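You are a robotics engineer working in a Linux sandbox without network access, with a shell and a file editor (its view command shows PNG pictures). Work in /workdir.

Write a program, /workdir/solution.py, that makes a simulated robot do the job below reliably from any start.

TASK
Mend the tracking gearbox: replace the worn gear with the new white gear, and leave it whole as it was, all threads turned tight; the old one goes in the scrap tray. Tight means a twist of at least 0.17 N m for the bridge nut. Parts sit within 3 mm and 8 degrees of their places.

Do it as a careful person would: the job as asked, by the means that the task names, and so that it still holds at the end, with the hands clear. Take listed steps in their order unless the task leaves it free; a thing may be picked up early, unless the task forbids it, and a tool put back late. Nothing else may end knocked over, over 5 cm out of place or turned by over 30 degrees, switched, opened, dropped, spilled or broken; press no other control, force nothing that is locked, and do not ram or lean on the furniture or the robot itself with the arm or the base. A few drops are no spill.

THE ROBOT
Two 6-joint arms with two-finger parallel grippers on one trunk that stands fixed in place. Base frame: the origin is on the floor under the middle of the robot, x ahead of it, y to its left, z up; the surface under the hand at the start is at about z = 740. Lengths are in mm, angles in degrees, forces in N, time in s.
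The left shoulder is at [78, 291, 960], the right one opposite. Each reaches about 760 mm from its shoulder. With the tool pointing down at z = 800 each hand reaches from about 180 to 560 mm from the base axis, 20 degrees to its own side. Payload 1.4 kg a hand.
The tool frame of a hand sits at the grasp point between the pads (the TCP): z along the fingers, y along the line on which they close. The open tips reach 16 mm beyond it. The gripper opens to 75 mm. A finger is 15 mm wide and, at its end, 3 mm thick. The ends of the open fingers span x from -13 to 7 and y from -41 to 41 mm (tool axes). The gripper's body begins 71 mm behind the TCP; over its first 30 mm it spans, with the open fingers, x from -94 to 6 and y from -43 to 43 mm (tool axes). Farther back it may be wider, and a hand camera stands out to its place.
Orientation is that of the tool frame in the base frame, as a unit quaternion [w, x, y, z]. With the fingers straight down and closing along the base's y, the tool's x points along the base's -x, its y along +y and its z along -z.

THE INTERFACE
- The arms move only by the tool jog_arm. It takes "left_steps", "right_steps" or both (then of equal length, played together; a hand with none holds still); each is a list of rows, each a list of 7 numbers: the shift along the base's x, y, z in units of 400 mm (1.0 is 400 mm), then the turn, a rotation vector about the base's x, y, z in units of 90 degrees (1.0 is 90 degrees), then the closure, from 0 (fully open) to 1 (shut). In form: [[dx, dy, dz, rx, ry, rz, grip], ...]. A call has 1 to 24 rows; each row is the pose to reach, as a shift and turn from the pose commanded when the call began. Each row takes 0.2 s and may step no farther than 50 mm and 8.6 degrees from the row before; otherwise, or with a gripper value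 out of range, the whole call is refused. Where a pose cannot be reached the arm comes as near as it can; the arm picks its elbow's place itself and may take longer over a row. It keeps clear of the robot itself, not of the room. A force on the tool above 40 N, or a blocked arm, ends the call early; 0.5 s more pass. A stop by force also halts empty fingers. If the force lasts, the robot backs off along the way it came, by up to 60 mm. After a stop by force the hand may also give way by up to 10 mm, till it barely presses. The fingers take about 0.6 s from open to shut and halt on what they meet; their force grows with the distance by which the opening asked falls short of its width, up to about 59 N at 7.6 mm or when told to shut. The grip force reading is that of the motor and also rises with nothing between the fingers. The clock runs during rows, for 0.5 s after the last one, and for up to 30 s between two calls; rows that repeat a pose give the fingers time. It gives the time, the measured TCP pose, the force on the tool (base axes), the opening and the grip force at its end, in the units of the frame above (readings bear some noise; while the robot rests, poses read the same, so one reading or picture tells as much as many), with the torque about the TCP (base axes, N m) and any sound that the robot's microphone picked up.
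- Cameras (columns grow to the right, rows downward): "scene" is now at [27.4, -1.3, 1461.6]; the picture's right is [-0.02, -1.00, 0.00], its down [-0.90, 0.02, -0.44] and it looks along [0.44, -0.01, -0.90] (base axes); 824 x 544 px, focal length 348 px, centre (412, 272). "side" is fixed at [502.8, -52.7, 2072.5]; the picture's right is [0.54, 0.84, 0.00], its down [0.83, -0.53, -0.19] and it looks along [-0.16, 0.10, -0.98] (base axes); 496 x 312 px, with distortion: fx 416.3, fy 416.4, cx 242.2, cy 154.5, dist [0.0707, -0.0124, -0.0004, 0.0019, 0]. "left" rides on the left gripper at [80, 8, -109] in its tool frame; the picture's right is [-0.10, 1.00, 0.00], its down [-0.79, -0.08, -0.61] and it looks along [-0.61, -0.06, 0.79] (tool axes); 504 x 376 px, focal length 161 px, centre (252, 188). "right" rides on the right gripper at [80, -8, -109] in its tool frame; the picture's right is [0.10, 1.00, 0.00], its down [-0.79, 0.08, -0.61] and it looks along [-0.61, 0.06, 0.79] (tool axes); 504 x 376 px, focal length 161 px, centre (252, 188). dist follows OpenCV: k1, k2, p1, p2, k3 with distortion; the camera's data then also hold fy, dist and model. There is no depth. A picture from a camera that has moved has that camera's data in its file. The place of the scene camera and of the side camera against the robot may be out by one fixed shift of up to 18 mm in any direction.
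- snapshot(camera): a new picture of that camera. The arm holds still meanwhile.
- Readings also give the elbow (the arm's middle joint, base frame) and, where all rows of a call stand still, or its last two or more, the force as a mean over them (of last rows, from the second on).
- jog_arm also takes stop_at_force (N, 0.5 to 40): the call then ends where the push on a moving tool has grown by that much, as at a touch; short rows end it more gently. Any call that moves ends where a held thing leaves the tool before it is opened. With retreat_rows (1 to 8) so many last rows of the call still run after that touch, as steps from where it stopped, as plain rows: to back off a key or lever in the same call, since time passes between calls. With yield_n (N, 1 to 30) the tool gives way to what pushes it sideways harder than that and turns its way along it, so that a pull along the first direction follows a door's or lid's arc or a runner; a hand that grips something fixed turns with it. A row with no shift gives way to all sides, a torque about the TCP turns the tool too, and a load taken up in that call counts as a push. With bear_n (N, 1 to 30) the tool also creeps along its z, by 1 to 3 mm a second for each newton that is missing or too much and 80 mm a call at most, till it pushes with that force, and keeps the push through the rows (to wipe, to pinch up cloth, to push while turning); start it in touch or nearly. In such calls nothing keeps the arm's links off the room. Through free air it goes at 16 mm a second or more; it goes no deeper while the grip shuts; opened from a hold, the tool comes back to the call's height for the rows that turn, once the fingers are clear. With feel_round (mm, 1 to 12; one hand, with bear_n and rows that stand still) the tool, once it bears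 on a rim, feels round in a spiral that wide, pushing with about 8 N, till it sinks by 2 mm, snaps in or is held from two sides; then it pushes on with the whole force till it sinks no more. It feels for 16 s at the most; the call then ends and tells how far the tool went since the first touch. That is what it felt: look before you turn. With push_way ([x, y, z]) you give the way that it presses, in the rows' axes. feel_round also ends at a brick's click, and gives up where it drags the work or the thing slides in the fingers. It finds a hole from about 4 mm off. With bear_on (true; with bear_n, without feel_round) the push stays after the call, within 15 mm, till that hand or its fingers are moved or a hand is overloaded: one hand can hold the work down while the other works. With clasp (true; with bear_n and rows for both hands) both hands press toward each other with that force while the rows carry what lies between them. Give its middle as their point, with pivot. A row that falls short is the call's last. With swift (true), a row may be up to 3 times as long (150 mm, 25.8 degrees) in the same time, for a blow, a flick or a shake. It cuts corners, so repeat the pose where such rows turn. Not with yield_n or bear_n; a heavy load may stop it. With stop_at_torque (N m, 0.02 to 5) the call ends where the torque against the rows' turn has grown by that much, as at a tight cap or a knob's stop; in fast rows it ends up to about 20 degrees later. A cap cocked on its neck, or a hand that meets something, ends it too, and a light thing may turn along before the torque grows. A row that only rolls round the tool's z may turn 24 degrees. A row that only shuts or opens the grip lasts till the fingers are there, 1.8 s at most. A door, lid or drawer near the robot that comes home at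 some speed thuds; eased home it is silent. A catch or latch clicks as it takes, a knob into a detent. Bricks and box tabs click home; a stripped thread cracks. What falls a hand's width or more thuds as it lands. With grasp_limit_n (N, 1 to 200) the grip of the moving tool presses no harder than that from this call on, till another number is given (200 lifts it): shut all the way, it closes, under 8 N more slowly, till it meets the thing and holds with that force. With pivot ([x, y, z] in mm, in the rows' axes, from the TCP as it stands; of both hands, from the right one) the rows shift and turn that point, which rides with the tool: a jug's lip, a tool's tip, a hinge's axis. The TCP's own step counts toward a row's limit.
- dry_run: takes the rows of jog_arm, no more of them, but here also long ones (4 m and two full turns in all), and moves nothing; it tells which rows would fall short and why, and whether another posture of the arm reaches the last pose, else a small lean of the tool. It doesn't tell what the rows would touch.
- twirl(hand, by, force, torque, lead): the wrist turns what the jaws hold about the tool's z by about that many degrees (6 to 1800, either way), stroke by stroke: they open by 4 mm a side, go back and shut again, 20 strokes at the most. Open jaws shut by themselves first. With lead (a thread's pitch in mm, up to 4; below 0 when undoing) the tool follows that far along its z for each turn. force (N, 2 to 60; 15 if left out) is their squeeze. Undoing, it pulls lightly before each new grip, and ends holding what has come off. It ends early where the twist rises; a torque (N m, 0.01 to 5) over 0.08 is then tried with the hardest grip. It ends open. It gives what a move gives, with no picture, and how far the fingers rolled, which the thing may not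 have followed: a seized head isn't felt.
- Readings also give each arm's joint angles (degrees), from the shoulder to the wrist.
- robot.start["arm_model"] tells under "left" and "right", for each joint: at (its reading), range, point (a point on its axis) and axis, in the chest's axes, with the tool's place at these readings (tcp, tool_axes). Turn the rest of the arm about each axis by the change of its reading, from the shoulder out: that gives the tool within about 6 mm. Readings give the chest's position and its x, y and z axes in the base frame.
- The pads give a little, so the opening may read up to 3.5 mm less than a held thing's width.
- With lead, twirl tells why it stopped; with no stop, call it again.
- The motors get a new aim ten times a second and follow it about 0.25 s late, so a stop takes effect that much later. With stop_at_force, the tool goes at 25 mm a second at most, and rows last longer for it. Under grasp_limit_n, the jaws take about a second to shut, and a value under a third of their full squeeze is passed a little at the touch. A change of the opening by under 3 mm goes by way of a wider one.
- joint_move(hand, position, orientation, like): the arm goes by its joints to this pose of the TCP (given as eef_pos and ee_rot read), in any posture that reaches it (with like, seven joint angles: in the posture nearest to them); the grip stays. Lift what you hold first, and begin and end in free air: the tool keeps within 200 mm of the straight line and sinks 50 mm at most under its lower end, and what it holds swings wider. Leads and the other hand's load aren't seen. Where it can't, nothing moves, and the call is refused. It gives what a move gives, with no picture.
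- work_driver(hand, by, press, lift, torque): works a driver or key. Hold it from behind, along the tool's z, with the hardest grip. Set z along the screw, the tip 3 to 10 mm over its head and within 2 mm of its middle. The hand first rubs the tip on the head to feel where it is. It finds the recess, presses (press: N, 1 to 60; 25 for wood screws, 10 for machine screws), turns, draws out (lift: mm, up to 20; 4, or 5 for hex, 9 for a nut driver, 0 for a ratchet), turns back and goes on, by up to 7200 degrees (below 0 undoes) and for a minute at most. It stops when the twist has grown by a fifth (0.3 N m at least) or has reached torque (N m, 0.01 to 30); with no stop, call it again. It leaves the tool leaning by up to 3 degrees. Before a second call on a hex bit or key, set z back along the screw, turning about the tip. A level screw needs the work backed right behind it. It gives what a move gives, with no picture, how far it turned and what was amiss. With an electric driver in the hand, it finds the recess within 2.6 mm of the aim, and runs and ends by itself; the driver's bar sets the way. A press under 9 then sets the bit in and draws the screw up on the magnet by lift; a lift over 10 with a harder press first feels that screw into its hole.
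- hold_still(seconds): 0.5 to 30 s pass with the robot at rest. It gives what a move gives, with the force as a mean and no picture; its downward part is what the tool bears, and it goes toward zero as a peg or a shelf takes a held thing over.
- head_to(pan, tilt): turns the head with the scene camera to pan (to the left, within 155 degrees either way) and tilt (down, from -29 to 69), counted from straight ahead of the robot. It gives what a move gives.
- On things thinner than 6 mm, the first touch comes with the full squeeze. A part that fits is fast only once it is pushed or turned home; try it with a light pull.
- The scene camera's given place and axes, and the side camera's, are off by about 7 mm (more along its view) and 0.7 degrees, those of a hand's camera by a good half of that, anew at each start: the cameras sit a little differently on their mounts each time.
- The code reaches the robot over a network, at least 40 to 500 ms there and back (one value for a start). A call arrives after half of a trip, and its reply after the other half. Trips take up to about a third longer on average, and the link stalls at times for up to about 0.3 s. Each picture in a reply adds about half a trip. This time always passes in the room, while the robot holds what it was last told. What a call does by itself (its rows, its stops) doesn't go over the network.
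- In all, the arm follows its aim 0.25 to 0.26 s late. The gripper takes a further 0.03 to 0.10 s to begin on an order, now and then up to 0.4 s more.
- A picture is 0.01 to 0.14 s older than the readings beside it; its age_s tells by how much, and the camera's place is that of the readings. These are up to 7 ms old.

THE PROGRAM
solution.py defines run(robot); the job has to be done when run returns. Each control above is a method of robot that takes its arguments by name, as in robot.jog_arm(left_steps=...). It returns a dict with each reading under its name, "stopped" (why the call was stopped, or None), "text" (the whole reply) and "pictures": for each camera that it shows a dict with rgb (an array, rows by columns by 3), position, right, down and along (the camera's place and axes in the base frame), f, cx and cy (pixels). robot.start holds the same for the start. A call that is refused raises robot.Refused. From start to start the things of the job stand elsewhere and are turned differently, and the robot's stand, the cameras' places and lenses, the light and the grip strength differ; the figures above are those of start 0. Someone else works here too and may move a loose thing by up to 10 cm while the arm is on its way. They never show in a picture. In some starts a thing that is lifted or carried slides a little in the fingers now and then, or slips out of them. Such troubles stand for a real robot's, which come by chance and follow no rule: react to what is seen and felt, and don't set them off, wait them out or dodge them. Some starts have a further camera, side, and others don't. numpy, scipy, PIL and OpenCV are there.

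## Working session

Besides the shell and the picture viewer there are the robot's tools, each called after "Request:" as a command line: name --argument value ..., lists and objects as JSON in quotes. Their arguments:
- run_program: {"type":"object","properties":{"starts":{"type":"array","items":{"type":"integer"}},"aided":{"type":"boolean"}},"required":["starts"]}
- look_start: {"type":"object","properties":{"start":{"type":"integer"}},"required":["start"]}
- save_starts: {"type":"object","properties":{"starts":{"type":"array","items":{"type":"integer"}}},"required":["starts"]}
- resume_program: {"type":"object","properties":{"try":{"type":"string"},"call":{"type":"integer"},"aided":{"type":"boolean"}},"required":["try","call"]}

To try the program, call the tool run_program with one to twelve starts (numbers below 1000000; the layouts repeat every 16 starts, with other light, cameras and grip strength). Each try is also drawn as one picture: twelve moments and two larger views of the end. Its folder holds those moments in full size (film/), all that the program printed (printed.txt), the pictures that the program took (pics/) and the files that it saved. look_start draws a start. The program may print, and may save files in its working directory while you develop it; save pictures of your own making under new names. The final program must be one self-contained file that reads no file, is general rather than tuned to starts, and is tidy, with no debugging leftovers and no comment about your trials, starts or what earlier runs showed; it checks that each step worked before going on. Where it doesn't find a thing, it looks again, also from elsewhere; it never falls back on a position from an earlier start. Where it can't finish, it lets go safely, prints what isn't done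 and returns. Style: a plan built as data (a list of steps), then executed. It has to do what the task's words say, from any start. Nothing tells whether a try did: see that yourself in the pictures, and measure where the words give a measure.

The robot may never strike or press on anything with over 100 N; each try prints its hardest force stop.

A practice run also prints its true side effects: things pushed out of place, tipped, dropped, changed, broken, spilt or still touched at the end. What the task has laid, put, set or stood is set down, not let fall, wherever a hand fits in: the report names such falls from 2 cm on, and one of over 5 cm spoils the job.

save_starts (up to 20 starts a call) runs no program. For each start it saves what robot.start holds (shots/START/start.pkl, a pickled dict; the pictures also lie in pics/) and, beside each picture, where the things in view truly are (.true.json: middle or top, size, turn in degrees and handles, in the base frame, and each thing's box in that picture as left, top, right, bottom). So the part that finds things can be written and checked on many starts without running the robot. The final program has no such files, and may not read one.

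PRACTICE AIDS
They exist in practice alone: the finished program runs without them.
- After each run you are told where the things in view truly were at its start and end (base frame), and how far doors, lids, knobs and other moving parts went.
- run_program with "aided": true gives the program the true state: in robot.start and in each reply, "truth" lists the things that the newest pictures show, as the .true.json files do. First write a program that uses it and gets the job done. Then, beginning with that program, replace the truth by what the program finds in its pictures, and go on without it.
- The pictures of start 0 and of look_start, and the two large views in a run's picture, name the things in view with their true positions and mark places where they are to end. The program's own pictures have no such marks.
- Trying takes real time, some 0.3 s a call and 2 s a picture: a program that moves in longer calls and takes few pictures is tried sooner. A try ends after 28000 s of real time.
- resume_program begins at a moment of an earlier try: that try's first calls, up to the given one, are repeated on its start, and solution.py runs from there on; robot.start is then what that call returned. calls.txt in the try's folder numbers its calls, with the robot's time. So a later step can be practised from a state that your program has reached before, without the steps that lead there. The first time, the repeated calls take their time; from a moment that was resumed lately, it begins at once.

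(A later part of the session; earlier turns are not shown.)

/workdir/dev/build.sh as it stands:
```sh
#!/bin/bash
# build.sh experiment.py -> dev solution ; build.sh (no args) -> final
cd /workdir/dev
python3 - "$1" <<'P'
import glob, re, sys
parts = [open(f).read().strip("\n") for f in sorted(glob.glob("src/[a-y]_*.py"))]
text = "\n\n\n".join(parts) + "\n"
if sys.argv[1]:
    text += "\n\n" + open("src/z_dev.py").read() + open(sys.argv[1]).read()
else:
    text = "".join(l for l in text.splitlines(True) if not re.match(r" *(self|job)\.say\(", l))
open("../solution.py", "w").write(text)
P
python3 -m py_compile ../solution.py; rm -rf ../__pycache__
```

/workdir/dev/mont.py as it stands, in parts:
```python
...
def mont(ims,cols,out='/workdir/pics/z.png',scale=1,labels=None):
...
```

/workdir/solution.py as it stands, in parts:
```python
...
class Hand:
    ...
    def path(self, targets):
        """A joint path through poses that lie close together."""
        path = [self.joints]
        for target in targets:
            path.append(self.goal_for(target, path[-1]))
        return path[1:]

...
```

```bash
cd /workdir; cp dev/solution_v9.py solution.py; awk '$1>=248 && $1<=425 || /TROUBLE/' runs/031_start11/trace.txt | grep -v " true  " | cut -c1-190 | head -110; echo ======; awk '$1>=210 && $1<=276 || /TROUBLE/' runs/031_start7/trace.txt | grep -v " true  " | cut -c1-190 | head -50
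```

```text
  250 hunt plate span 70 score 1.62 rival 1.44 | true [-60   0   3] yaw -91 tilt 0 err [ 2.2 -0.3 -0.4] mytilt 0.3
  250 rake plate left (2, -90, np.int64(-40), 18) -30 L gap 75.1 Fz 2 Mz -0.06 | true [-60   0   3] yaw -91 tilt 0 err [ 2.2 -0.3 -0.4] mytilt 0.3
  255 confirm plate True 0.9 L gap 0.0 Fz 1 Mz 0.00 | true [-60   0   3] yaw -91 tilt 0 err [ 1.3 -1.3 -1. ] mytilt 0.3
  255 reach plate [ -0.1  -0.4 -38.3   0.2  -0.1  -0.2] L gap 0.0 Fz 1 Mz 0.00 | true [-60   0   3] yaw -91 tilt 0 err [ 1.3 -1.3 -1. ] mytilt 0.3
  259 home [-0.9  0.2  0.4  0.1  0.1 -0. ]
  260 confirm plate True 0.84 L gap 0.0 Fz 1 Mz -0.01 | true [-60   0   3] yaw -91 tilt 0 err [ 0.5 -1.1 -0.7] mytilt 0.3
  260 reach plate [ 0.1 -0.5 -0.1  0.  -0.2 -0.8] L gap 0.0 Fz 1 Mz -0.01 | true [-60   0   3] yaw -91 tilt 0 err [ 0.5 -1.1 -0.7] mytilt 0.3
  262 home [ 0.  -0.4 -1.   0.2 -0.2 -0.1]
  263 confirm plate True 0.96 L gap 0.0 Fz 2 Mz 0.00 | true [-60   0   3] yaw -91 tilt 0 err [ 0.6 -2.8 -0.6] mytilt 7.6
  263 reach plate [ 0.2  1.8  0.8 -7.5 -0.6 -3.4] L gap 0.0 Fz 2 Mz 0.00 | true [-60   0   3] yaw -91 tilt 0 err [ 0.6 -2.8 -0.6] mytilt 7.6
  265 home [ 0.7 -0.6  1.7 -0.3 -0.   0. ]
  266 confirm plate True 1.0 L gap 0.0 Fz 2 Mz -0.01 | true [-60   0   3] yaw -91 tilt 0 err [ 2.5 -4.3 -3.5] mytilt 4.6
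  266 reach plate [ 2.1 -1.4 -4.4  3.3  1.3  1.6] L gap 0.0 Fz 2 Mz -0.01 | true [-60   0   3] yaw -91 tilt 0 err [ 2.5 -4.3 -3.5] mytilt 4.6
  269 home [-0.2  0.7 -1.6 -0.2  0.1 -0.2]
TROUBLE 269 Trouble('the fingers do not get round the plate')
  276 review  306 0.87 [ 2.7 -0.5 -0.1  0.   0.1  0. ] L gap 14.0 Fz 1 Mz 0.00 | chassis moved [3. 0. 0.] yaw 0 tilt 0
TROUBLE 276 Trouble('the plate cannot be moved to a free spot')
  277 review  307 0.87 [ 2.7 -0.5 -0.1  0.   0.1  0.1] L gap 14.0 Fz 1 Mz 0.00 | chassis moved [3. 0. 0.] yaw 0 tilt 0
  281 hunt plate span 400 score 1.87 rival 1.61 | true [-66   0   3] yaw -91 tilt 0 err [ 1.3 -0.3 -0.5] mytilt 0.1
  284 hunt plate span 70 score 1.58 rival 1.43 | true [-66   0   3] yaw -91 tilt 0 err [ 1.9  0.2 -0.8] mytilt 0.2
  284 rake plate right (2, 90, np.int64(-40), 18) -30 L gap 74.9 Fz 1 Mz 0.06 | true [-66   0   3] yaw -91 tilt 0 err [ 1.9  0.2 -0.8] mytilt 0.2
  291 confirm plate True 0.92 R gap 0.0 Fz 2 Mz 0.00 | true [-66   0   3] yaw -91 tilt 0 err [ 0.8  1.8 -0.9] mytilt 0.3
  291 reach plate [  1.5   2.4 -38.5  -0.1  -0.4  -1.4] R gap 0.0 Fz 2 Mz 0.00 | true [-66   0   3] yaw -91 tilt 0 err [ 0.8  1.8 -0.9] mytilt 0.3
  295 home [ 0.9  1.   0.2  0.3 -0.1  0.1]
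  297 home [ 0.1 -0.2 -1.  -0.  -0.   0.3]
  298 confirm plate True 0.9 R gap 0.0 Fz 2 Mz 0.03 | true [-66   0   3] yaw -91 tilt 0 err [ 0.4  2.8 -0.8] mytilt 0.4
  298 reach plate [-0.9  1.2  1.4  0.3  0.   1.3] R gap 0.0 Fz 2 Mz 0.03 | true [-66   0   3] yaw -91 tilt 0 err [ 0.4  2.8 -0.8] mytilt 0.4
  300 home [ 0.4 -1.2  0.1 -0.5  0.3 -0.1]
  302 home [-0.7 -1.3 -2.4 -0.1  0.2 -0.2]
  304 home [-0.1  0.2  0.1 -0.1 -0.   0.2]
  305 confirm plate True 0.9 R gap 0.0 Fz 0 Mz 0.02 | true [-66   0   3] yaw -91 tilt 0 err [ 0.5  2.9 -0.8] mytilt 0.4
  305 reach plate [ 0.  -0.   0.1  0.2 -0.  -0.3] R gap 0.0 Fz 0 Mz 0.02 | true [-66   0   3] yaw -91 tilt 0 err [ 0.5  2.9 -0.8] mytilt 0.4
  306 raking plate [-0.2  2.2  2.8  0.2 -0.7  0.2] R gap 0.0 Fz 1 Mz -0.03 | true [-66   0   3] yaw -91 tilt 0 err [ 0.5  2.9 -0.8] mytilt 0.4
  307 raking plate [ 6.5  2.7  5.5  0.7 -1.9 -0.6] R gap 0.0 Fz -1 Mz 0.07 | true [-82   0   3] yaw -91 tilt 0 err [16.5  2.9 -0.8] mytilt 0.4
  313 hunt plate span 400 score 1.80 rival 1.45 | true [-82   0   3] yaw -91 tilt 0 err [ 0.6  0.1 -0.2] mytilt 0.2
  316 hunt plate span 70 score 1.25 rival 1.18 | true [-82   0   3] yaw -91 tilt 0 err [-2.1  0.1  6.5] mytilt 17.2
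  322 hunt plate span 70 score 1.69 rival 1.44 | true [-82   0   3] yaw -91 tilt 0 err [-0.4  0.1  0.6] mytilt 0.0
  330 confirm plate True 1.0 L gap 36.9 Fz 2 Mz -0.04 | true [-82   0   3] yaw -91 tilt 0 err [0.3 0.4 0.1] mytilt 0.1
  330 reach plate [  6.3  -1.3 -36.5  -0.2  -0.1   0.1] L gap 36.9 Fz 2 Mz -0.04 | true [-82   0   3] yaw -91 tilt 0 err [0.3 0.4 0.1] mytilt 0.1
  334 home [ 1.3  1.1  2.4 -0.  -0.1  0.1]
  336 home [-1.5  0.6  2.4 -0.1  0.4  0.4]
  338 home [ 2.1 -1.9  2.2 -0.3 -0.6 -0.2]
  340 home [ 1.8 -1.9  2.1 -0.2 -0.5 -0.1]
  342 home [-1.2 -0.2  2.1 -0.3  0.4 -0.2]
  343 confirm plate True 0.99 L gap 36.7 Fz 4 Mz 0.00 | true [-82  -1   3] yaw -91 tilt 0 err [ 0.2  0.8 -0.4] mytilt 0.1
  343 reach plate [ 1.1 -0.4 -2.6  0.3 -0.5  0.1] L gap 36.7 Fz 4 Mz 0.00 | true [-82  -1   3] yaw -91 tilt 0 err [ 0.2  0.8 -0.4] mytilt 0.1
TROUBLE 346 Trouble('the plate is not between the fingers')
  354 review  312 0.89 [ 2.7 -0.6 -0.1  0.   0.1  0.1] L gap 14.0 Fz 0 Mz 0.00 | chassis moved [3. 0. 0.] yaw 0 tilt 0
  358 hunt plate span 400 score 1.82 rival 1.50 | true [-85   1   3] yaw -92 tilt 0 err [ 1.1  0.4 -0.7] mytilt 0.2
  361 hunt plate span 70 score 1.26 rival 1.26 | true [-85   1   3] yaw -92 tilt 0 err [ -8.8 -20.2  17.5] mytilt 24.0
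  366 hunt plate span 70 score 1.35 rival 1.02 | true [-85   1   3] yaw -92 tilt 0 err [ 0.4  0.3 -0.3] mytilt 0.1
  373 confirm plate True 1.0 L gap 37.1 Fz 0 Mz 0.01 | true [-85   1   3] yaw -92 tilt 0 err [-0.1  1.4  0.3] mytilt 0.1
  373 reach plate [ -0.9   0.5 -35.8  -0.4  -0.1  -0.1] L gap 37.1 Fz 0 Mz 0.01 | true [-85   1   3] yaw -92 tilt 0 err [-0.1  1.4  0.3] mytilt 0.1
  377 home [-1.   2.3  2.3 -0.1  0.7  0.7]
  379 home [ 2.  -0.7  2.  -0.1 -0.6 -0.1]
  381 home [ 2.4 -1.5  1.7 -0.3 -0.5 -0.6]
  383 home [-0.9 -0.7  2.  -0.2  0.2 -0.3]
  385 home [-1.8 -0.7  1.8 -0.1  0.5 -0. ]
  386 confirm plate True 1.0 L gap 36.9 Fz 5 Mz -0.01 | true [-85   1   3] yaw -92 tilt 0 err [-0.5  0.6  0.3] mytilt 0.0
  386 reach plate [ 1.5 -0.  -1.7  0.  -0.5 -0.1] L gap 36.9 Fz 5 Mz -0.01 | true [-85   1   3] yaw -92 tilt 0 err [-0.5  0.6  0.3] mytilt 0.0
  388 home [-0.2 -0.3  1.6  0.   0.1  0.3]
  389 confirm plate True 1.0 L gap 36.9 Fz 6 Mz 0.00 | true [-85   1   3] yaw -92 tilt 0 err [-0.5  0.2  0.1] mytilt 0.0
  389 reach plate [ 0.2 -0.1 -1.8 -0.1 -0.1 -0.2] L gap 36.9 Fz 6 Mz 0.00 | true [-85   1   3] yaw -92 tilt 0 err [-0.5  0.2  0.1] mytilt 0.0
  393 hold plate 0.95 [-0.2 -0.1  0.1  0.  -0.1  0.2] 0.95 [-0.3 -0.2  0.2  0.  -0.1  0.2] L gap 23.0 Fz -2 Mz 0.02 | true [-87   2 117] yaw -93 tilt 0 err [-0.4 -0.9 -0.2] mytilt 0.4
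  399 hold plate 0.98 [-0.2 -0.   0.1  0.   0.   0.1] 0.98 [-0.3 -0.1  0.2  0.   0.   0.2] L gap 23.0 Fz -1 Mz -0.01 | true [  1   0 115] yaw -90 tilt 1 err [-0.1  0.4  0.5] mytilt 0.6
  401 home [-1.6  2.1 -7.6  0.5  0.4  0.3]
  404 home [-0.2 -1.  -0.5  0.   0.1 -0.4]
  405 hold plate 0.98 [-0.2 -0.  -0.   0.  -0.1  0.1] 0.98 [-0.2 -0.  -0.   0.  -0.1  0.1] L gap 23.0 Fz -1 Mz 0.04 | true [  0  -1 101] yaw -90 tilt 0 err [-0.2  0.   0.5] mytilt 0.1
  407 home [ 0.6 -1.6  2.4 -0.1 -0.1  0.1]
  409 home [-1.3 -0.2 -2.5 -0.2  0.  -0.1]
  411 home [ 1.  -0.7  5.4 -0.2 -0.5 -0.3]
  413 home [-0.3  0.4 -1.8  0.2  0.2 -0.3]
  415 home [-0.7  0.  -4.4  0.1  0.3  0.2]
  415 aimed plate L gap 23.0 Fz -2 Mz -0.05 | true [ 0  0 91] yaw -90 tilt 0 err [-0.8  0.1  0.5] mytilt 0.3
  416 slide plate 12.0 11.56 [ 0.3  0.4 -0.5 -0.2 -0.1  0.1] lead 0 L gap 23.0 Fz 1 Mz -0.04 | true [ 0  0 85] yaw -90 tilt 0 err [-0.4  0.5  0.6] mytilt 0.1
  417 slide plate 4.5 3.2 [ 0.   0.5 -1.3 -0.1 -0.2 -0.1] lead 0 L gap 23.0 Fz 0 Mz -0.04 | true [ 0  1 77] yaw -90 tilt 0 err [-0.7 -0.4  0.2] mytilt 0.1
  418 slide plate -3.0 0.51 [ 0.4  0.7  3.5 -0.1 -0.3 -0. ] lead 0 L gap 23.0 Fz 3 Mz -0.03 | true [ 0  1 74] yaw -90 tilt 0 err [-0.2 -0.2  0.5] mytilt 0.1
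  419 hold plate 0.96 [-0.1 -0.  -0.1  0.1 -0.2  0.2] 0.96 [ 0.  -0.  -0.3  0.1 -0.2  0.2] L gap 23.0 Fz 3 Mz -0.03 | true [ 0  1 74] yaw -90 tilt 0 err [-0.2 -0.2  0.5] mytilt 0.1
  419 in line plate [-0.2  0.6  0.8 -0.2 -0.1  0.1] L gap 23.0 Fz 3 Mz -0.03 | true [ 0  1 74] yaw -90 tilt 0 err [-0.2 -0.4  0.8] mytilt 0.2
  423 on pin plate 0.99 [-0.   0.3  0.4 -0.   0.   0. ] L gap 37.1 Fz -1 Mz 0.02 | true [ 0  1 74] yaw -90 tilt 0 err [ 0. -1.  0.] mytilt 0.0
======
  212 hunt plate span 70 score 1.55 rival 1.38 | true [-63   2   3] yaw -90 tilt 0 err [ 2.   0.4 -0.5] mytilt 0.2
  212 rake plate left (2, -90, np.int64(-40), 18) -30 L gap 75.1 Fz 2 Mz -0.02 | true [-63   2   3] yaw -90 tilt 0 err [ 2.   0.4 -0.5] mytilt 0.2
  217 confirm plate True 0.91 L gap 0.0 Fz 2 Mz 0.00 | true [-63   2   3] yaw -90 tilt 0 err [ 1.7 -0.5 -1. ] mytilt 0.3
  217 reach plate [ -0.2  -3.8 -36.7  -0.3  -0.1  -1.9] L gap 0.0 Fz 2 Mz 0.00 | true [-63   2   3] yaw -90 tilt 0 err [ 1.7 -0.5 -1. ] mytilt 0.3
  220 confirm plate False 0.79 L gap 0.0 Fz 2 Mz 0.02 | true [-63   2   3] yaw -90 tilt 0 err [ 1.7 -0.5 -1. ] mytilt 0.3
TROUBLE 220 Trouble('the plate is not where it was')
  227 review  287 0.88 [ 0.5 -0.4  0.1  0.  -0.1 -0.1] L gap 13.9 Fz -1 Mz -0.01 | chassis moved [0. 0. 0.] yaw 0 tilt 0
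  230 hunt plate span 400 score 1.84 rival 1.55 | true [-63   2   3] yaw -90 tilt 0 err [ 0.7 -0.1 -0.5] mytilt 0.1
  233 hunt plate span 70 score 1.40 rival 1.26 | true [-63   2   3] yaw -90 tilt 0 err [ 2.8  0.4 -0.4] mytilt 0.3
  233 rake plate left (2, -90, np.int64(-40), 18) -30 L gap 74.5 Fz 2 Mz 0.01 | true [-63   2   3] yaw -90 tilt 0 err [ 2.8  0.4 -0.4] mytilt 0.3
  239 confirm plate True 0.9 L gap 0.0 Fz 2 Mz 0.00 | true [-63   2   3] yaw -90 tilt 0 err [ 1.7 -0.4 -0.9] mytilt 0.3
  239 reach plate [  0.7  -1.9 -37.3  -0.1  -0.   -1. ] L gap 0.0 Fz 2 Mz 0.00 | true [-63   2   3] yaw -90 tilt 0 err [ 1.7 -0.4 -0.9] mytilt 0.3
  243 home [-0.9 -0.  -0.9  0.   0.3 -0.1]
  244 confirm plate False 0.78 L gap 0.0 Fz 2 Mz -0.02 | true [-63   2   3] yaw -90 tilt 0 err [ 1.7 -0.4 -0.9] mytilt 0.3
TROUBLE 244 Trouble('the plate is not where it was')
  251 review  289 0.88 [ 0.5 -0.4  0.1  0.  -0.1 -0.1] L gap 13.9 Fz -2 Mz -0.03 | chassis moved [0. 0. 0.] yaw 0 tilt 0
  254 hunt plate span 400 score 1.86 rival 1.55 | true [-63   2   3] yaw -90 tilt 0 err [ 1.  -0.2 -0.5] mytilt 0.2
  258 hunt plate span 70 score 1.51 rival 1.21 | true [-63   2   3] yaw -90 tilt 0 err [ 1.8  0.4 -0.4] mytilt 0.2
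  258 rake plate left (10, -90, np.int64(-40), 18) -30 L gap 74.5 Fz 1 Mz -0.03 | true [-63   2   3] yaw -90 tilt 0 err [ 1.8  0.4 -0.4] mytilt 0.2
  263 confirm plate True 0.93 L gap 0.0 Fz 2 Mz -0.01 | true [-63   2   3] yaw -90 tilt 0 err [ 1.6 -1.  -1.1] mytilt 0.4
  263 reach plate [  1.2  -2.  -34.2  -0.4  -0.1  -2.1] L gap 0.0 Fz 2 Mz -0.01 | true [-63   2   3] yaw -90 tilt 0 err [ 1.6 -1.  -1.1] mytilt 0.4
  267 home [-0.4  1.5 -0.2 -0.1  0.1 -0.1]
  269 home [-0.8  0.1 -0.3 -0.   0.2  0.2]
  270 confirm plate True 0.9 L gap 0.0 Fz 2 Mz -0.05 | true [-63   2   3] yaw -90 tilt 0 err [ 0.7 -1.1 -0.8] mytilt 0.3
  270 reach plate [-0.1  0.1  0.5  0.1 -0.2 -1. ] L gap 0.0 Fz 2 Mz -0.05 | true [-63   2   3] yaw -90 tilt 0 err [ 0.7 -1.1 -0.8] mytilt 0.3
  273 home [-0.9  0.3  0.   0.1 -0.   0.1]
  274 confirm plate True 0.91 L gap 0.0 Fz 3 Mz 0.01 | true [-63   2   3] yaw -90 tilt 0 err [ 0.7 -1.3 -0.8] mytilt 0.3
  274 reach plate [ 1.   0.  -0.  -0.2 -0.  -0. ] L gap 0.0 Fz 3 Mz 0.01 | true [-63   2   3] yaw -90 tilt 0 err [ 0.7 -1.3 -0.8] mytilt 0.3
  275 raking plate [ 1.9 -2.3  1.1 -0.1 -0.3 -0.1] L gap 0.0 Fz 3 Mz 0.03 | true [-63   2   3] yaw -90 tilt 0 err [ 0.7 -1.3 -0.8] mytilt 0.3
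  276 raking plate [ 5.3 -2.8  5.4 -0.5 -1.5  0. ] L gap 0.0 Fz -2 Mz -0.03 | true [-78   2   3] yaw -90 tilt 0 err [15.7 -1.3 -0.8] mytilt 0.3
```

```bash
cd /workdir/dev; ./build.sh; python3 lint.py; diff -u solution_v9.py ../solution.py; grep -nE "open\(|pickle|truth|\.say|DEV|import " ../solution.py; awk 'length>120' ../solution.py | wc -l; wc -l ../solution.py; cp ../solution.py solution_v10.py; rm -rf src_v10; cp -r src src_v10; md5sum ../solution.py
```

```text
unused arg opening kind
--- solution_v9.py	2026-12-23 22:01:52.100963279 +0000
+++ ../solution.py	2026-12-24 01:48:15.853234274 +0000
@@ -1455,6 +1455,9 @@
     def width(self, kind):
         return 2 * kind.solids[0].a - 1 if self.on_rim else kind.width
 
+    def opening(self, kind):
+        return self.width(kind) + SLACK
+
     def pose(self, place, kind, yaw):
         """The tool's pose for holding the part at a place; the yaw counts only for a round part."""
         closing = -np.sign(self.side) * place[:3, 0] if self.side else pointing_down(yaw, 0)[:, 1]
@@ -1477,6 +1480,27 @@
         return [(0.06 * abs(aside), self.hand.bearing(place) + aside) for aside in sorted(range(-96, 97, 16), key=abs)]
 
 
+class Rake(namedtuple("Rake", "hand lean side roll back", defaults=[18])):
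+    """A way to draw the plate sideways, with the tips of the shut fingers behind its edge.
+
+    lean, side: as for a grip; roll: of the tool about the plate's length, in degrees towards
+    where that is to go; back: how far the tips stay short of their place, along the fingers.
+    """
+
+    def opening(self, kind):
+        return 0.0
+
+    def pose(self, place, kind, yaw):
+        roll, lean = np.radians([self.roll, self.lean])
+        rotation = turn(roll * place[:3, 1]) @ Grip(self.hand, self.lean, self.side).pose(place, kind, yaw)[:3, :3]
+        tips = apply(place, (-np.sign(roll) * (kind.solids[0].a + 5) - 6 * roll, 0, 3 * abs(roll) + 7 * abs(lean)))
+        return pose(rotation, tips - rotation @ (0, 0, TIP + self.back))
+
+    @property
+    def hooked(self):
+        return self._replace(back=0)
+
+
 # How a nut is turned: the grip and the tool's yaws at the ends and the middle of a stroke.
 Swing = namedtuple("Swing", "grip low middle high")
 
@@ -1490,7 +1514,7 @@
         room = self.room_for(hand, target) if target[2, 2] < -0.55 else 0
         if room <= 6:
             return np.inf
-        shape = hand_points(grip.width(KINDS[name]) + SLACK)
+        shape = hand_points(grip.opening(KINDS[name]))
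         points = apply(target, shape)
         gap = clearance(points, self.obstacles([name]) + [(self.board, BEHIND_BOARD)])
         over_board = clearance(points - 8 * np.outer(shape[:, 2] < -50, UP), [(self.board, [BOARD, TABLE])])
@@ -1612,6 +1636,26 @@
             self.forget(name)
         raise Trouble(f"the {name} cannot be moved to a free spot")
 
+    def choose_rake(self, name):
+        """For a plate that lies too close to something to be gripped: a rake and how far aside to draw it; or None."""
+        place = self.place(name)
+        on_board = tilt(place) < np.radians(6) and abs(place[2, 3] - self.board[2, 3]) < 3
+        if name != "plate" or not on_board or self.choose_grips(name, [place]):
+            return None
+        for aside in (30, -30, 45, -45):
+            goal, best = place @ shift(aside), (np.inf, None)
+            if self.gap_round(name, shift(z=4) @ goal) < 0 or not self.choose_grips(name, [goal]):
+                continue
+            for hand, lean, side, roll in product(self.hands, LEANS[:3], (-90, 90), (20, 30, 40)):
+                rake = Rake(hand, lean, side, np.sign(aside) * roll)
+                cost = 0.3 * (roll + lean) + 8 * self.snags[rake]
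+                for grip, at in ((rake, place), (rake.hooked, place), (rake.hooked, goal)):
+                    cost += self.awkwardness(name, grip, at, 0) if cost < best[0] else 0
+                best = min(best, (cost, rake), key=lambda option: option[0])
+            if best[1]:
+                return best[1], aside
+        return None
+
 
 # ---------------------------------------------------------------- moving the parts
 
@@ -1637,7 +1681,7 @@
         hand, kind, self.grip = grip.hand, KINDS[name], grip
         lever = kind.solids[0].b
         self.call_up(hand)
-        hand.closure = 1 - (grip.width(kind) + SLACK) / hand.OPEN
+        hand.closure = 1 - grip.opening(kind) / hand.OPEN
         hand.travel(shift(z=36) @ grip.pose(self.place(name), kind, yaw), self.safe_height)
         for stage in range(4):
             view = self.look(name in self.seated)
@@ -1755,6 +1799,20 @@
         if tilt(source) > np.radians(45):
             self.forget(name)
 
+    def rake_clear(self, name):
+        """Rakes a part into the open, to be looked at afresh, if it needs and allows that; tells whether it did."""
+        choice = self.choose_rake(name)
+        if choice:
+            rake, aside = choice
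+            self.reach_for(name, rake, 0)
+            for way in (0, aside):
+                target = rake.hooked.pose(self.place(name) @ shift(way), KINDS[name], 0)
+                rake.hand.glide(target, 3, touching=True)
+            rake.hand.rise(self.safe_height)
+            self.unsettle()
+            self.forget(name)
+        return bool(choice)
+
     def fetch(self, name, goal):
         """Picks a part up so that it can go to the goal; one that lies askew or awkwardly is laid elsewhere first."""
         for _ in range(5):
@@ -1762,7 +1820,8 @@
             grips = self.choose_grips(name, [place, goal]) if tilt(place) < np.radians(6) else []
             if grips:
                 return self.pick(name, grips[0][1])
-            self.relay(name, goal)
+            if not self.rake_clear(name):
+                self.relay(name, goal)
         raise Trouble(f"no hand can take the {name} to its place")
 
     def is_in_line(self):
7:from collections import Counter, namedtuple
8:from itertools import product
10:import cv2
11:import numpy as np
12:from scipy.optimize import least_squares
13:from scipy.spatial.transform import Rotation
0
2117 ../solution.py
8834a8fcc4f2387bc14311d7c793a267  ../solution.py
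```

Request:
run_program --starts '[260,261,262,263,264,265,266,267,268,269,270,271]'

```text
start 260: the program ran to its end; ended at 1447 s after 796 calls; force stops 0; side effects: none; picture: runs/032_start260/film.png
truly, at the start (base frame, mm): white gear middle [354.0, 167.0, 758.0], turned 148.0 degrees; blue gear middle [475.0, 97.0, 800.0], turned -86.0 degrees; orange gear middle [475.0, 59.0, 809.0], turned -86.0 degrees; bridge plate middle [475.0, 110.0, 823.0], turned -90.0 degrees; bridge nut middle [475.0, 215.0, 833.0], turned -90.0 degrees; bridge nut middle [475.0, 5.0, 833.0], turned -90.0 degrees; worn gear middle [475.0, 134.0, 791.0], turned -86.0 degrees; scrap tray top [530.0, -120.0, 753.0], turned -90.0 degrees; gearbox chassis middle [475.0, 110.0, 794.0], turned -90.0 degrees; gearbox board middle [505.0, 110.0, 749.0], turned -90.0 degrees; scrap tray middle [530.0, -120.0, 761.0], turned -90.0 degrees
truly, at the end (base frame, mm): white gear middle [477.0, 134.0, 791.0], turned 149.0 degrees; blue gear middle [476.0, 97.0, 800.0], turned -87.0 degrees; orange gear middle [476.0, 60.0, 809.0], turned -88.0 degrees; bridge plate middle [476.0, 111.0, 823.0], turned -91.0 degrees; bridge nut middle [477.0, 215.0, 833.0], turned -121.0 degrees; bridge nut middle [475.0, 5.0, 833.0], turned -92.0 degrees; worn gear middle [532.0, -122.0, 762.0], turned -91.0 degrees; scrap tray top [530.0, -120.0, 753.0], turned -90.0 degrees; gearbox chassis middle [476.0, 110.0, 794.0], turned -91.0 degrees; scrap tray middle [530.0, -120.0, 761.0], turned -90.0 degrees; gearbox board middle [505.0, 110.0, 749.0], turned -90.0 degrees
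The gearbox is mended.

start 261: the program ran to its end; ended at 2244 s after 1223 calls; force stops 0; side effects: none; picture: runs/032_start261/film.png
truly, at the start (base frame, mm): white gear middle [470.0, -38.0, 758.0], turned -60.0 degrees; blue gear middle [375.0, -54.0, 800.0], turned -86.0 degrees; orange gear middle [375.0, -91.0, 809.0], turned -86.0 degrees; bridge plate middle [375.0, -40.0, 823.0], turned -90.0 degrees; bridge nut middle [375.0, 65.0, 833.0], turned -90.0 degrees; bridge nut middle [375.0, -145.0, 833.0], turned -90.0 degrees; worn gear middle [375.0, -16.0, 791.0], turned -86.0 degrees; scrap tray top [308.0, -295.0, 753.0], turned 87.0 degrees; gearbox chassis middle [375.0, -40.0, 794.0], turned -90.0 degrees; scrap tray middle [308.0, -295.0, 761.0], turned 87.0 degrees; gearbox board middle [405.0, -40.0, 749.0], turned -90.0 degrees; yellow lead middle [563.0, -498.0, 743.0]
truly, at the end (base frame, mm): white gear middle [377.0, -16.0, 791.0], turned -54.0 degrees; blue gear middle [377.0, -53.0, 800.0], turned -85.0 degrees; orange gear middle [377.0, -91.0, 809.0], turned -87.0 degrees; bridge plate middle [377.0, -41.0, 823.0], turned -90.0 degrees; bridge nut middle [377.0, 65.0, 833.0], turned -86.0 degrees; bridge nut middle [377.0, -145.0, 833.0], turned 32.0 degrees; worn gear middle [310.0, -295.0, 762.0], turned -127.0 degrees; scrap tray top [308.0, -295.0, 753.0], turned 87.0 degrees; scrap tray middle [308.0, -295.0, 761.0], turned 87.0 degrees; gearbox chassis middle [377.0, -40.0, 794.0], turned -90.0 degrees; gearbox board middle [406.0, -40.0, 749.0], turned -90.0 degrees; yellow lead middle [563.0, -498.0, 743.0]
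The gearbox is mended.

start 262: the program ran to its end; ended at 1346 s after 799 calls; force stops 0; side effects: none; picture: runs/032_start262/film.png
truly, at the start (base frame, mm): white gear middle [346.0, -140.0, 758.0], turned -106.0 degrees; blue gear middle [425.0, 96.0, 800.0], turned -86.0 degrees; orange gear middle [425.0, 59.0, 809.0], turned -86.0 degrees; bridge plate middle [425.0, 110.0, 823.0], turned -90.0 degrees; bridge nut middle [425.0, 215.0, 833.0], turned -90.0 degrees; bridge nut middle [425.0, 5.0, 833.0], turned -90.0 degrees; worn gear middle [425.0, 134.0, 791.0], turned -86.0 degrees; scrap tray top [461.0, -84.0, 753.0], turned 176.0 degrees; scrap tray middle [461.0, -84.0, 761.0], turned 176.0 degrees; gearbox chassis middle [425.0, 110.0, 794.0], turned -90.0 degrees; gearbox board middle [455.0, 110.0, 749.0], turned -90.0 degrees; yellow lead middle [613.0, -348.0, 743.0]
truly, at the end (base frame, mm): white gear middle [427.0, 133.0, 791.0], turned -71.0 degrees; blue gear middle [427.0, 96.0, 800.0], turned -87.0 degrees; orange gear middle [426.0, 58.0, 809.0], turned -84.0 degrees; bridge plate middle [427.0, 109.0, 823.0], turned -90.0 degrees; bridge nut middle [427.0, 214.0, 833.0], turned -120.0 degrees; bridge nut middle [427.0, 4.0, 833.0], turned -3.0 degrees; worn gear middle [460.0, -83.0, 762.0], turned -105.0 degrees; scrap tray top [461.0, -84.0, 753.0], turned 176.0 degrees; gearbox chassis middle [427.0, 109.0, 794.0], turned -90.0 degrees; gearbox board middle [456.0, 110.0, 749.0], turned -90.0 degrees; scrap tray middle [461.0, -84.0, 761.0], turned 176.0 degrees; yellow lead middle [613.0, -348.0, 743.0]
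The gearbox is mended.

start 263: the program ran to its end; ended at 1341 s after 749 calls; force stops 0; side effects: none; picture: runs/032_start263/film.png
truly, at the start (base frame, mm): white gear middle [300.0, -59.0, 758.0], turned 24.0 degrees; blue gear middle [425.0, 147.0, 800.0], turned -86.0 degrees; orange gear middle [425.0, 109.0, 809.0], turned -86.0 degrees; bridge plate middle [425.0, 160.0, 823.0], turned -90.0 degrees; bridge nut middle [425.0, 265.0, 833.0], turned -90.0 degrees; bridge nut middle [425.0, 55.0, 833.0], turned -90.0 degrees; worn gear middle [425.0, 184.0, 791.0], turned -86.0 degrees; scrap tray top [480.0, -70.0, 753.0], turned -90.0 degrees; scrap tray middle [480.0, -70.0, 761.0], turned -90.0 degrees; gearbox chassis middle [425.0, 160.0, 794.0], turned -90.0 degrees; gearbox board middle [455.0, 160.0, 749.0], turned -90.0 degrees
truly, at the end (base frame, mm): white gear middle [425.0, 183.0, 791.0], turned 63.0 degrees; blue gear middle [425.0, 146.0, 800.0], turned -85.0 degrees; orange gear middle [425.0, 109.0, 809.0], turned -84.0 degrees; bridge plate middle [425.0, 160.0, 823.0], turned -90.0 degrees; bridge nut middle [425.0, 265.0, 833.0], turned -119.0 degrees; bridge nut middle [425.0, 55.0, 833.0], turned -83.0 degrees; worn gear middle [481.0, -70.0, 762.0], turned -110.0 degrees; scrap tray top [480.0, -70.0, 753.0], turned -90.0 degrees; gearbox chassis middle [425.0, 160.0, 794.0], turned -90.0 degrees; gearbox board middle [455.0, 160.0, 749.0], turned -90.0 degrees; scrap tray middle [480.0, -70.0, 761.0], turned -90.0 degrees; yellow lead middle [613.0, -298.0, 743.0]
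The gearbox is mended.

start 264: the program ran to its end; ended at 1265 s after 730 calls; force stops 0; side effects: none; picture: runs/032_start264/film.png
truly, at the start (base frame, mm): white gear middle [247.0, 8.0, 758.0], turned 121.0 degrees; blue gear middle [375.0, 147.0, 800.0], turned -86.0 degrees; orange gear middle [375.0, 109.0, 809.0], turned -86.0 degrees; bridge plate middle [375.0, 160.0, 823.0], turned -90.0 degrees; bridge nut middle [375.0, 265.0, 833.0], turned -90.0 degrees; bridge nut middle [375.0, 55.0, 833.0], turned -90.0 degrees; worn gear middle [375.0, 184.0, 791.0], turned -86.0 degrees; scrap tray top [430.0, -70.0, 753.0], turned -90.0 degrees; gearbox chassis middle [375.0, 160.0, 794.0], turned -90.0 degrees; scrap tray middle [430.0, -70.0, 761.0], turned -90.0 degrees; gearbox board middle [405.0, 160.0, 749.0], turned -90.0 degrees
truly, at the end (base frame, mm): white gear middle [375.0, 184.0, 791.0], turned 173.0 degrees; blue gear middle [376.0, 146.0, 800.0], turned -86.0 degrees; orange gear middle [376.0, 109.0, 809.0], turned -86.0 degrees; bridge plate middle [375.0, 160.0, 823.0], turned -90.0 degrees; bridge nut middle [375.0, 265.0, 833.0], turned -114.0 degrees; bridge nut middle [375.0, 55.0, 833.0], turned -87.0 degrees; worn gear middle [432.0, -70.0, 762.0], turned -110.0 degrees; scrap tray top [430.0, -70.0, 753.0], turned -90.0 degrees; gearbox chassis middle [375.0, 160.0, 794.0], turned -90.0 degrees; gearbox board middle [405.0, 160.0, 749.0], turned -90.0 degrees; scrap tray middle [430.0, -70.0, 761.0], turned -90.0 degrees; yellow lead middle [563.0, -298.0, 743.0]; red lead middle [563.0, -423.0, 743.0]
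The gearbox is mended.

start 265: the program ran to its end; ended at 1271 s after 746 calls; force stops 0; side effects: none; picture: runs/032_start265/film.png
truly, at the start (base frame, mm): white gear middle [306.0, -43.0, 758.0], turned 109.0 degrees; blue gear middle [425.0, 46.0, 800.0], turned -86.0 degrees; orange gear middle [425.0, 9.0, 809.0], turned -86.0 degrees; bridge plate middle [425.0, 60.0, 823.0], turned -90.0 degrees; bridge nut middle [425.0, 165.0, 833.0], turned -90.0 degrees; bridge nut middle [425.0, -45.0, 833.0], turned -90.0 degrees; worn gear middle [425.0, 84.0, 791.0], turned -86.0 degrees; scrap tray top [480.0, -170.0, 753.0], turned -90.0 degrees; scrap tray middle [480.0, -170.0, 761.0], turned -90.0 degrees; gearbox chassis middle [425.0, 60.0, 794.0], turned -90.0 degrees; gearbox board middle [455.0, 60.0, 749.0], turned -90.0 degrees
truly, at the end (base frame, mm): white gear middle [428.0, 83.0, 791.0], turned 149.0 degrees; blue gear middle [429.0, 46.0, 800.0], turned -85.0 degrees; orange gear middle [430.0, 8.0, 809.0], turned -85.0 degrees; bridge plate middle [429.0, 59.0, 823.0], turned -89.0 degrees; bridge nut middle [426.0, 164.0, 833.0], turned -97.0 degrees; bridge nut middle [430.0, -46.0, 833.0], turned 18.0 degrees; worn gear middle [481.0, -171.0, 762.0], turned -81.0 degrees; scrap tray top [480.0, -170.0, 753.0], turned -90.0 degrees; scrap tray middle [480.0, -170.0, 761.0], turned -90.0 degrees; gearbox chassis middle [428.0, 59.0, 794.0], turned -89.0 degrees; gearbox board middle [455.0, 60.0, 749.0], turned -90.0 degrees; yellow lead middle [613.0, -398.0, 743.0]
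The gearbox is mended.

start 266: the program ran to its end; ended at 1932 s after 987 calls; force stops 0; side effects: none; picture: runs/032_start266/film.png
truly, at the start (base frame, mm): white gear middle [369.0, 103.0, 758.0], turned 28.0 degrees; blue gear middle [475.0, -4.0, 800.0], turned -86.0 degrees; orange gear middle [475.0, -41.0, 809.0], turned -86.0 degrees; bridge plate middle [475.0, 10.0, 823.0], turned -90.0 degrees; bridge nut middle [475.0, 115.0, 833.0], turned -90.0 degrees; bridge nut middle [475.0, -95.0, 833.0], turned -90.0 degrees; worn gear middle [475.0, 34.0, 791.0], turned -86.0 degrees; scrap tray top [530.0, -220.0, 753.0], turned -90.0 degrees; gearbox chassis middle [475.0, 10.0, 794.0], turned -90.0 degrees; gearbox board middle [505.0, 10.0, 749.0], turned -90.0 degrees; scrap tray middle [530.0, -220.0, 761.0], turned -90.0 degrees
truly, at the end (base frame, mm): white gear middle [478.0, 34.0, 791.0], turned 11.0 degrees; blue gear middle [478.0, -4.0, 800.0], turned -83.0 degrees; orange gear middle [478.0, -41.0, 809.0], turned -85.0 degrees; bridge plate middle [478.0, 10.0, 823.0], turned -90.0 degrees; bridge nut middle [478.0, 115.0, 833.0], turned -102.0 degrees; bridge nut middle [478.0, -95.0, 833.0], turned 31.0 degrees; worn gear middle [530.0, -221.0, 762.0], turned -99.0 degrees; scrap tray top [530.0, -220.0, 753.0], turned -90.0 degrees; scrap tray middle [530.0, -220.0, 761.0], turned -90.0 degrees; gearbox chassis middle [478.0, 10.0, 794.0], turned -90.0 degrees
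The gearbox is mended.

start 267: the program ran to its end; ended at 1820 s after 866 calls; force stops 0; side effects: none; picture: runs/032_start267/film.png
truly, at the start (base frame, mm): white gear middle [392.0, -71.0, 757.0], turned -90.0 degrees; blue gear middle [525.0, 47.0, 800.0], turned -86.0 degrees; orange gear middle [525.0, 9.0, 809.0], turned -86.0 degrees; bridge plate middle [525.0, 60.0, 823.0], turned -90.0 degrees; bridge nut middle [525.0, 165.0, 833.0], turned -90.0 degrees; bridge nut middle [525.0, -45.0, 833.0], turned -90.0 degrees; worn gear middle [525.0, 84.0, 791.0], turned -86.0 degrees; scrap tray top [545.0, -153.0, 753.0], turned 148.0 degrees; scrap tray middle [545.0, -153.0, 761.0], turned 148.0 degrees; gearbox chassis middle [525.0, 60.0, 794.0], turned -90.0 degrees; gearbox board middle [555.0, 60.0, 749.0], turned -90.0 degrees
truly, at the end (base frame, mm): white gear middle [527.0, 84.0, 791.0], turned -100.0 degrees; blue gear middle [527.0, 47.0, 800.0], turned -86.0 degrees; orange gear middle [526.0, 10.0, 809.0], turned -87.0 degrees; bridge plate middle [527.0, 61.0, 823.0], turned -91.0 degrees; bridge nut middle [528.0, 165.0, 833.0], turned -79.0 degrees; bridge nut middle [526.0, -44.0, 833.0], turned -120.0 degrees; worn gear middle [551.0, -154.0, 762.0], turned -94.0 degrees; scrap tray top [545.0, -153.0, 753.0], turned 148.0 degrees; scrap tray middle [545.0, -153.0, 761.0], turned 148.0 degrees; gearbox chassis middle [527.0, 60.0, 794.0], turned -91.0 degrees
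The gearbox is mended.

start 268: the program ran to its end; ended at 1356 s after 903 calls; force stops 0; side effects: none; picture: runs/032_start268/film.png
truly, at the start (base frame, mm): white gear middle [242.0, -35.0, 757.0], turned 159.0 degrees; blue gear middle [375.0, -3.0, 800.0], turned -86.0 degrees; orange gear middle [375.0, -41.0, 809.0], turned -86.0 degrees; bridge plate middle [375.0, 10.0, 823.0], turned -90.0 degrees; bridge nut middle [375.0, 115.0, 833.0], turned -90.0 degrees; bridge nut middle [375.0, -95.0, 833.0], turned -90.0 degrees; worn gear middle [375.0, 34.0, 791.0], turned -86.0 degrees; scrap tray top [320.0, -253.0, 753.0], turned -158.0 degrees; gearbox chassis middle [375.0, 10.0, 794.0], turned -90.0 degrees; scrap tray middle [320.0, -253.0, 761.0], turned -158.0 degrees; gearbox board middle [405.0, 10.0, 749.0], turned -90.0 degrees; gearbox leaflet middle [691.0, -14.0, 873.0], turned -93.0 degrees
truly, at the end (base frame, mm): white gear middle [378.0, 34.0, 791.0], turned 136.0 degrees; blue gear middle [377.0, -3.0, 800.0], turned -85.0 degrees; orange gear middle [378.0, -41.0, 809.0], turned -79.0 degrees; bridge plate middle [378.0, 10.0, 823.0], turned -90.0 degrees; bridge nut middle [377.0, 115.0, 833.0], turned -103.0 degrees; bridge nut middle [378.0, -95.0, 833.0], turned 10.0 degrees; worn gear middle [325.0, -253.0, 762.0], turned -123.0 degrees; scrap tray top [320.0, -253.0, 753.0], turned -158.0 degrees; scrap tray middle [320.0, -253.0, 761.0], turned -158.0 degrees; gearbox chassis middle [377.0, 10.0, 794.0], turned -90.0 degrees; gearbox board middle [405.0, 10.0, 749.0], turned -90.0 degrees; yellow lead middle [563.0, -448.0, 743.0]
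The gearbox is mended.

start 269: the program ran to its end; ended at 1326 s after 823 calls; force stops 0; side effects: none; picture: runs/032_start269/film.png
truly, at the start (base frame, mm): white gear middle [289.0, -34.0, 756.0], turned -99.0 degrees; blue gear middle [425.0, 46.0, 800.0], turned -86.0 degrees; orange gear middle [425.0, 9.0, 809.0], turned -86.0 degrees; bridge plate middle [425.0, 60.0, 823.0], turned -90.0 degrees; bridge nut middle [425.0, 165.0, 833.0], turned -90.0 degrees; bridge nut middle [425.0, -45.0, 833.0], turned -90.0 degrees; worn gear middle [425.0, 84.0, 791.0], turned -86.0 degrees; scrap tray top [434.0, -178.0, 753.0], turned 23.0 degrees; gearbox chassis middle [425.0, 60.0, 794.0], turned -90.0 degrees; gearbox board middle [455.0, 60.0, 749.0], turned -90.0 degrees; scrap tray middle [434.0, -178.0, 761.0], turned 23.0 degrees
truly, at the end (base frame, mm): white gear middle [427.0, 84.0, 791.0], turned -151.0 degrees; blue gear middle [427.0, 46.0, 800.0], turned -82.0 degrees; orange gear middle [427.0, 9.0, 809.0], turned -86.0 degrees; bridge plate middle [427.0, 60.0, 823.0], turned -90.0 degrees; bridge nut middle [427.0, 165.0, 833.0], turned -120.0 degrees; bridge nut middle [427.0, -45.0, 833.0], turned 11.0 degrees; worn gear middle [433.0, -178.0, 762.0], turned -84.0 degrees; scrap tray top [434.0, -178.0, 753.0], turned 23.0 degrees; scrap tray middle [434.0, -178.0, 761.0], turned 23.0 degrees; gearbox chassis middle [427.0, 60.0, 794.0], turned -90.0 degrees; gearbox board middle [455.0, 60.0, 749.0], turned -90.0 degrees; yellow lead middle [613.0, -398.0, 743.0]
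The gearbox is mended.

start 270: the program ran to its end; ended at 1341 s after 734 calls; force stops 0; side effects: none; picture: runs/032_start270/film.png
truly, at the start (base frame, mm): white gear middle [333.0, 252.0, 758.0], turned 174.0 degrees; blue gear middle [425.0, 97.0, 800.0], turned -86.0 degrees; orange gear middle [425.0, 59.0, 809.0], turned -86.0 degrees; bridge plate middle [425.0, 110.0, 823.0], turned -90.0 degrees; bridge nut middle [425.0, 215.0, 833.0], turned -90.0 degrees; bridge nut middle [425.0, 5.0, 833.0], turned -90.0 degrees; worn gear middle [425.0, 134.0, 791.0], turned -86.0 degrees; scrap tray top [399.0, -126.0, 753.0], turned 79.0 degrees; gearbox chassis middle [425.0, 110.0, 794.0], turned -90.0 degrees; scrap tray middle [399.0, -126.0, 761.0], turned 79.0 degrees; gearbox board middle [455.0, 110.0, 749.0], turned -90.0 degrees
truly, at the end (base frame, mm): white gear middle [428.0, 134.0, 791.0], turned 159.0 degrees; blue gear middle [428.0, 97.0, 800.0], turned -85.0 degrees; orange gear middle [427.0, 59.0, 809.0], turned -84.0 degrees; bridge plate middle [427.0, 111.0, 823.0], turned -90.0 degrees; bridge nut middle [427.0, 215.0, 833.0], turned -120.0 degrees; bridge nut middle [427.0, 5.0, 833.0], turned -13.0 degrees; worn gear middle [399.0, -124.0, 762.0], turned -114.0 degrees; scrap tray top [399.0, -126.0, 753.0], turned 79.0 degrees; gearbox chassis middle [427.0, 110.0, 794.0], turned -90.0 degrees; scrap tray middle [399.0, -126.0, 761.0], turned 79.0 degrees; gearbox board middle [455.0, 110.0, 749.0], turned -90.0 degrees; yellow lead middle [613.0, -348.0, 743.0]
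The gearbox is mended.

start 271: the program ran to its end; ended at 1239 s after 711 calls; force stops 0; side effects: none; picture: runs/032_start271/film.png
truly, at the start (base frame, mm): white gear middle [320.0, -20.0, 758.0], turned 135.0 degrees; blue gear middle [425.0, -3.0, 800.0], turned -86.0 degrees; orange gear middle [425.0, -41.0, 809.0], turned -86.0 degrees; bridge plate middle [425.0, 10.0, 823.0], turned -90.0 degrees; bridge nut middle [425.0, 115.0, 833.0], turned -90.0 degrees; bridge nut middle [425.0, -95.0, 833.0], turned -90.0 degrees; worn gear middle [425.0, 34.0, 791.0], turned -86.0 degrees; scrap tray top [398.0, -214.0, 753.0], turned 157.0 degrees; gearbox chassis middle [425.0, 10.0, 794.0], turned -90.0 degrees; scrap tray middle [398.0, -214.0, 761.0], turned 157.0 degrees; gearbox board middle [455.0, 10.0, 749.0], turned -90.0 degrees
truly, at the end (base frame, mm): white gear middle [428.0, 34.0, 791.0], turned 165.0 degrees; blue gear middle [427.0, -3.0, 800.0], turned -86.0 degrees; orange gear middle [427.0, -41.0, 809.0], turned -88.0 degrees; bridge plate middle [427.0, 10.0, 823.0], turned -91.0 degrees; bridge nut middle [428.0, 115.0, 833.0], turned -99.0 degrees; bridge nut middle [427.0, -95.0, 833.0], turned 19.0 degrees; worn gear middle [399.0, -213.0, 762.0], turned -115.0 degrees; scrap tray top [399.0, -214.0, 753.0], turned 157.0 degrees; scrap tray middle [399.0, -214.0, 761.0], turned 157.0 degrees; gearbox chassis middle [427.0, 10.0, 794.0], turned -90.0 degrees; gearbox board middle [455.0, 10.0, 749.0], turned -90.0 degrees
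The gearbox is mended.
```

```bash
cd /workdir; md5sum solution.py runs/032_start260/solution.py; for s in $(seq 260 271); do echo -n "$s: "; ls runs/032_start$s/pics | grep scene.png | tail -n +3 | cut -d_ -f1 | tr '\n' ' '; echo; done
cd dev; cat > t60.py <<'E'
import glob,os
from PIL import Image
from mont import mont
rows=[]
for s in range(260,272):
    fs=sorted(glob.glob(f'/workdir/runs/032_start{s}/pics/*.png'),key=lambda f:int(os.path.basename(f).split('_')[0]))
    ks=[k for k,f in enumerate(fs) if 'scene' in f][2:]
    rows+=[(s,fs[k-3:k+1]) for k in ks]
print(len(rows))
for p in range(0,len(rows),4):
    ims=[];labels=[]
    for s,fs in rows[p:p+4]:
        for f in fs:
            im=Image.open(f).convert('RGB')
            if 'scene' in f: im=im.crop((200,100,630,421))
            ims.append(im.resize((450,336),Image.BICUBIC));labels.append(f'{s}:{os.path.basename(f)[:-4]}')
    mont(ims,4,labels=labels); os.replace('/workdir/pics/z.png',f'/workdir/pics/r{p//4}.png')
E
python3 t60.py; ls ../pics/r?.png
```

```text
8834a8fcc4f2387bc14311d7c793a267  solution.py
8834a8fcc4f2387bc14311d7c793a267  runs/032_start260/solution.py
260: 
261: 240 462 627 779 925 
262: 
263: 
264: 
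265: 504 
266: 719 
267: 145 
268: 558 
269: 
270: 
271: 
9
../pics/r0.png
../pics/r1.png
../pics/r2.png
```

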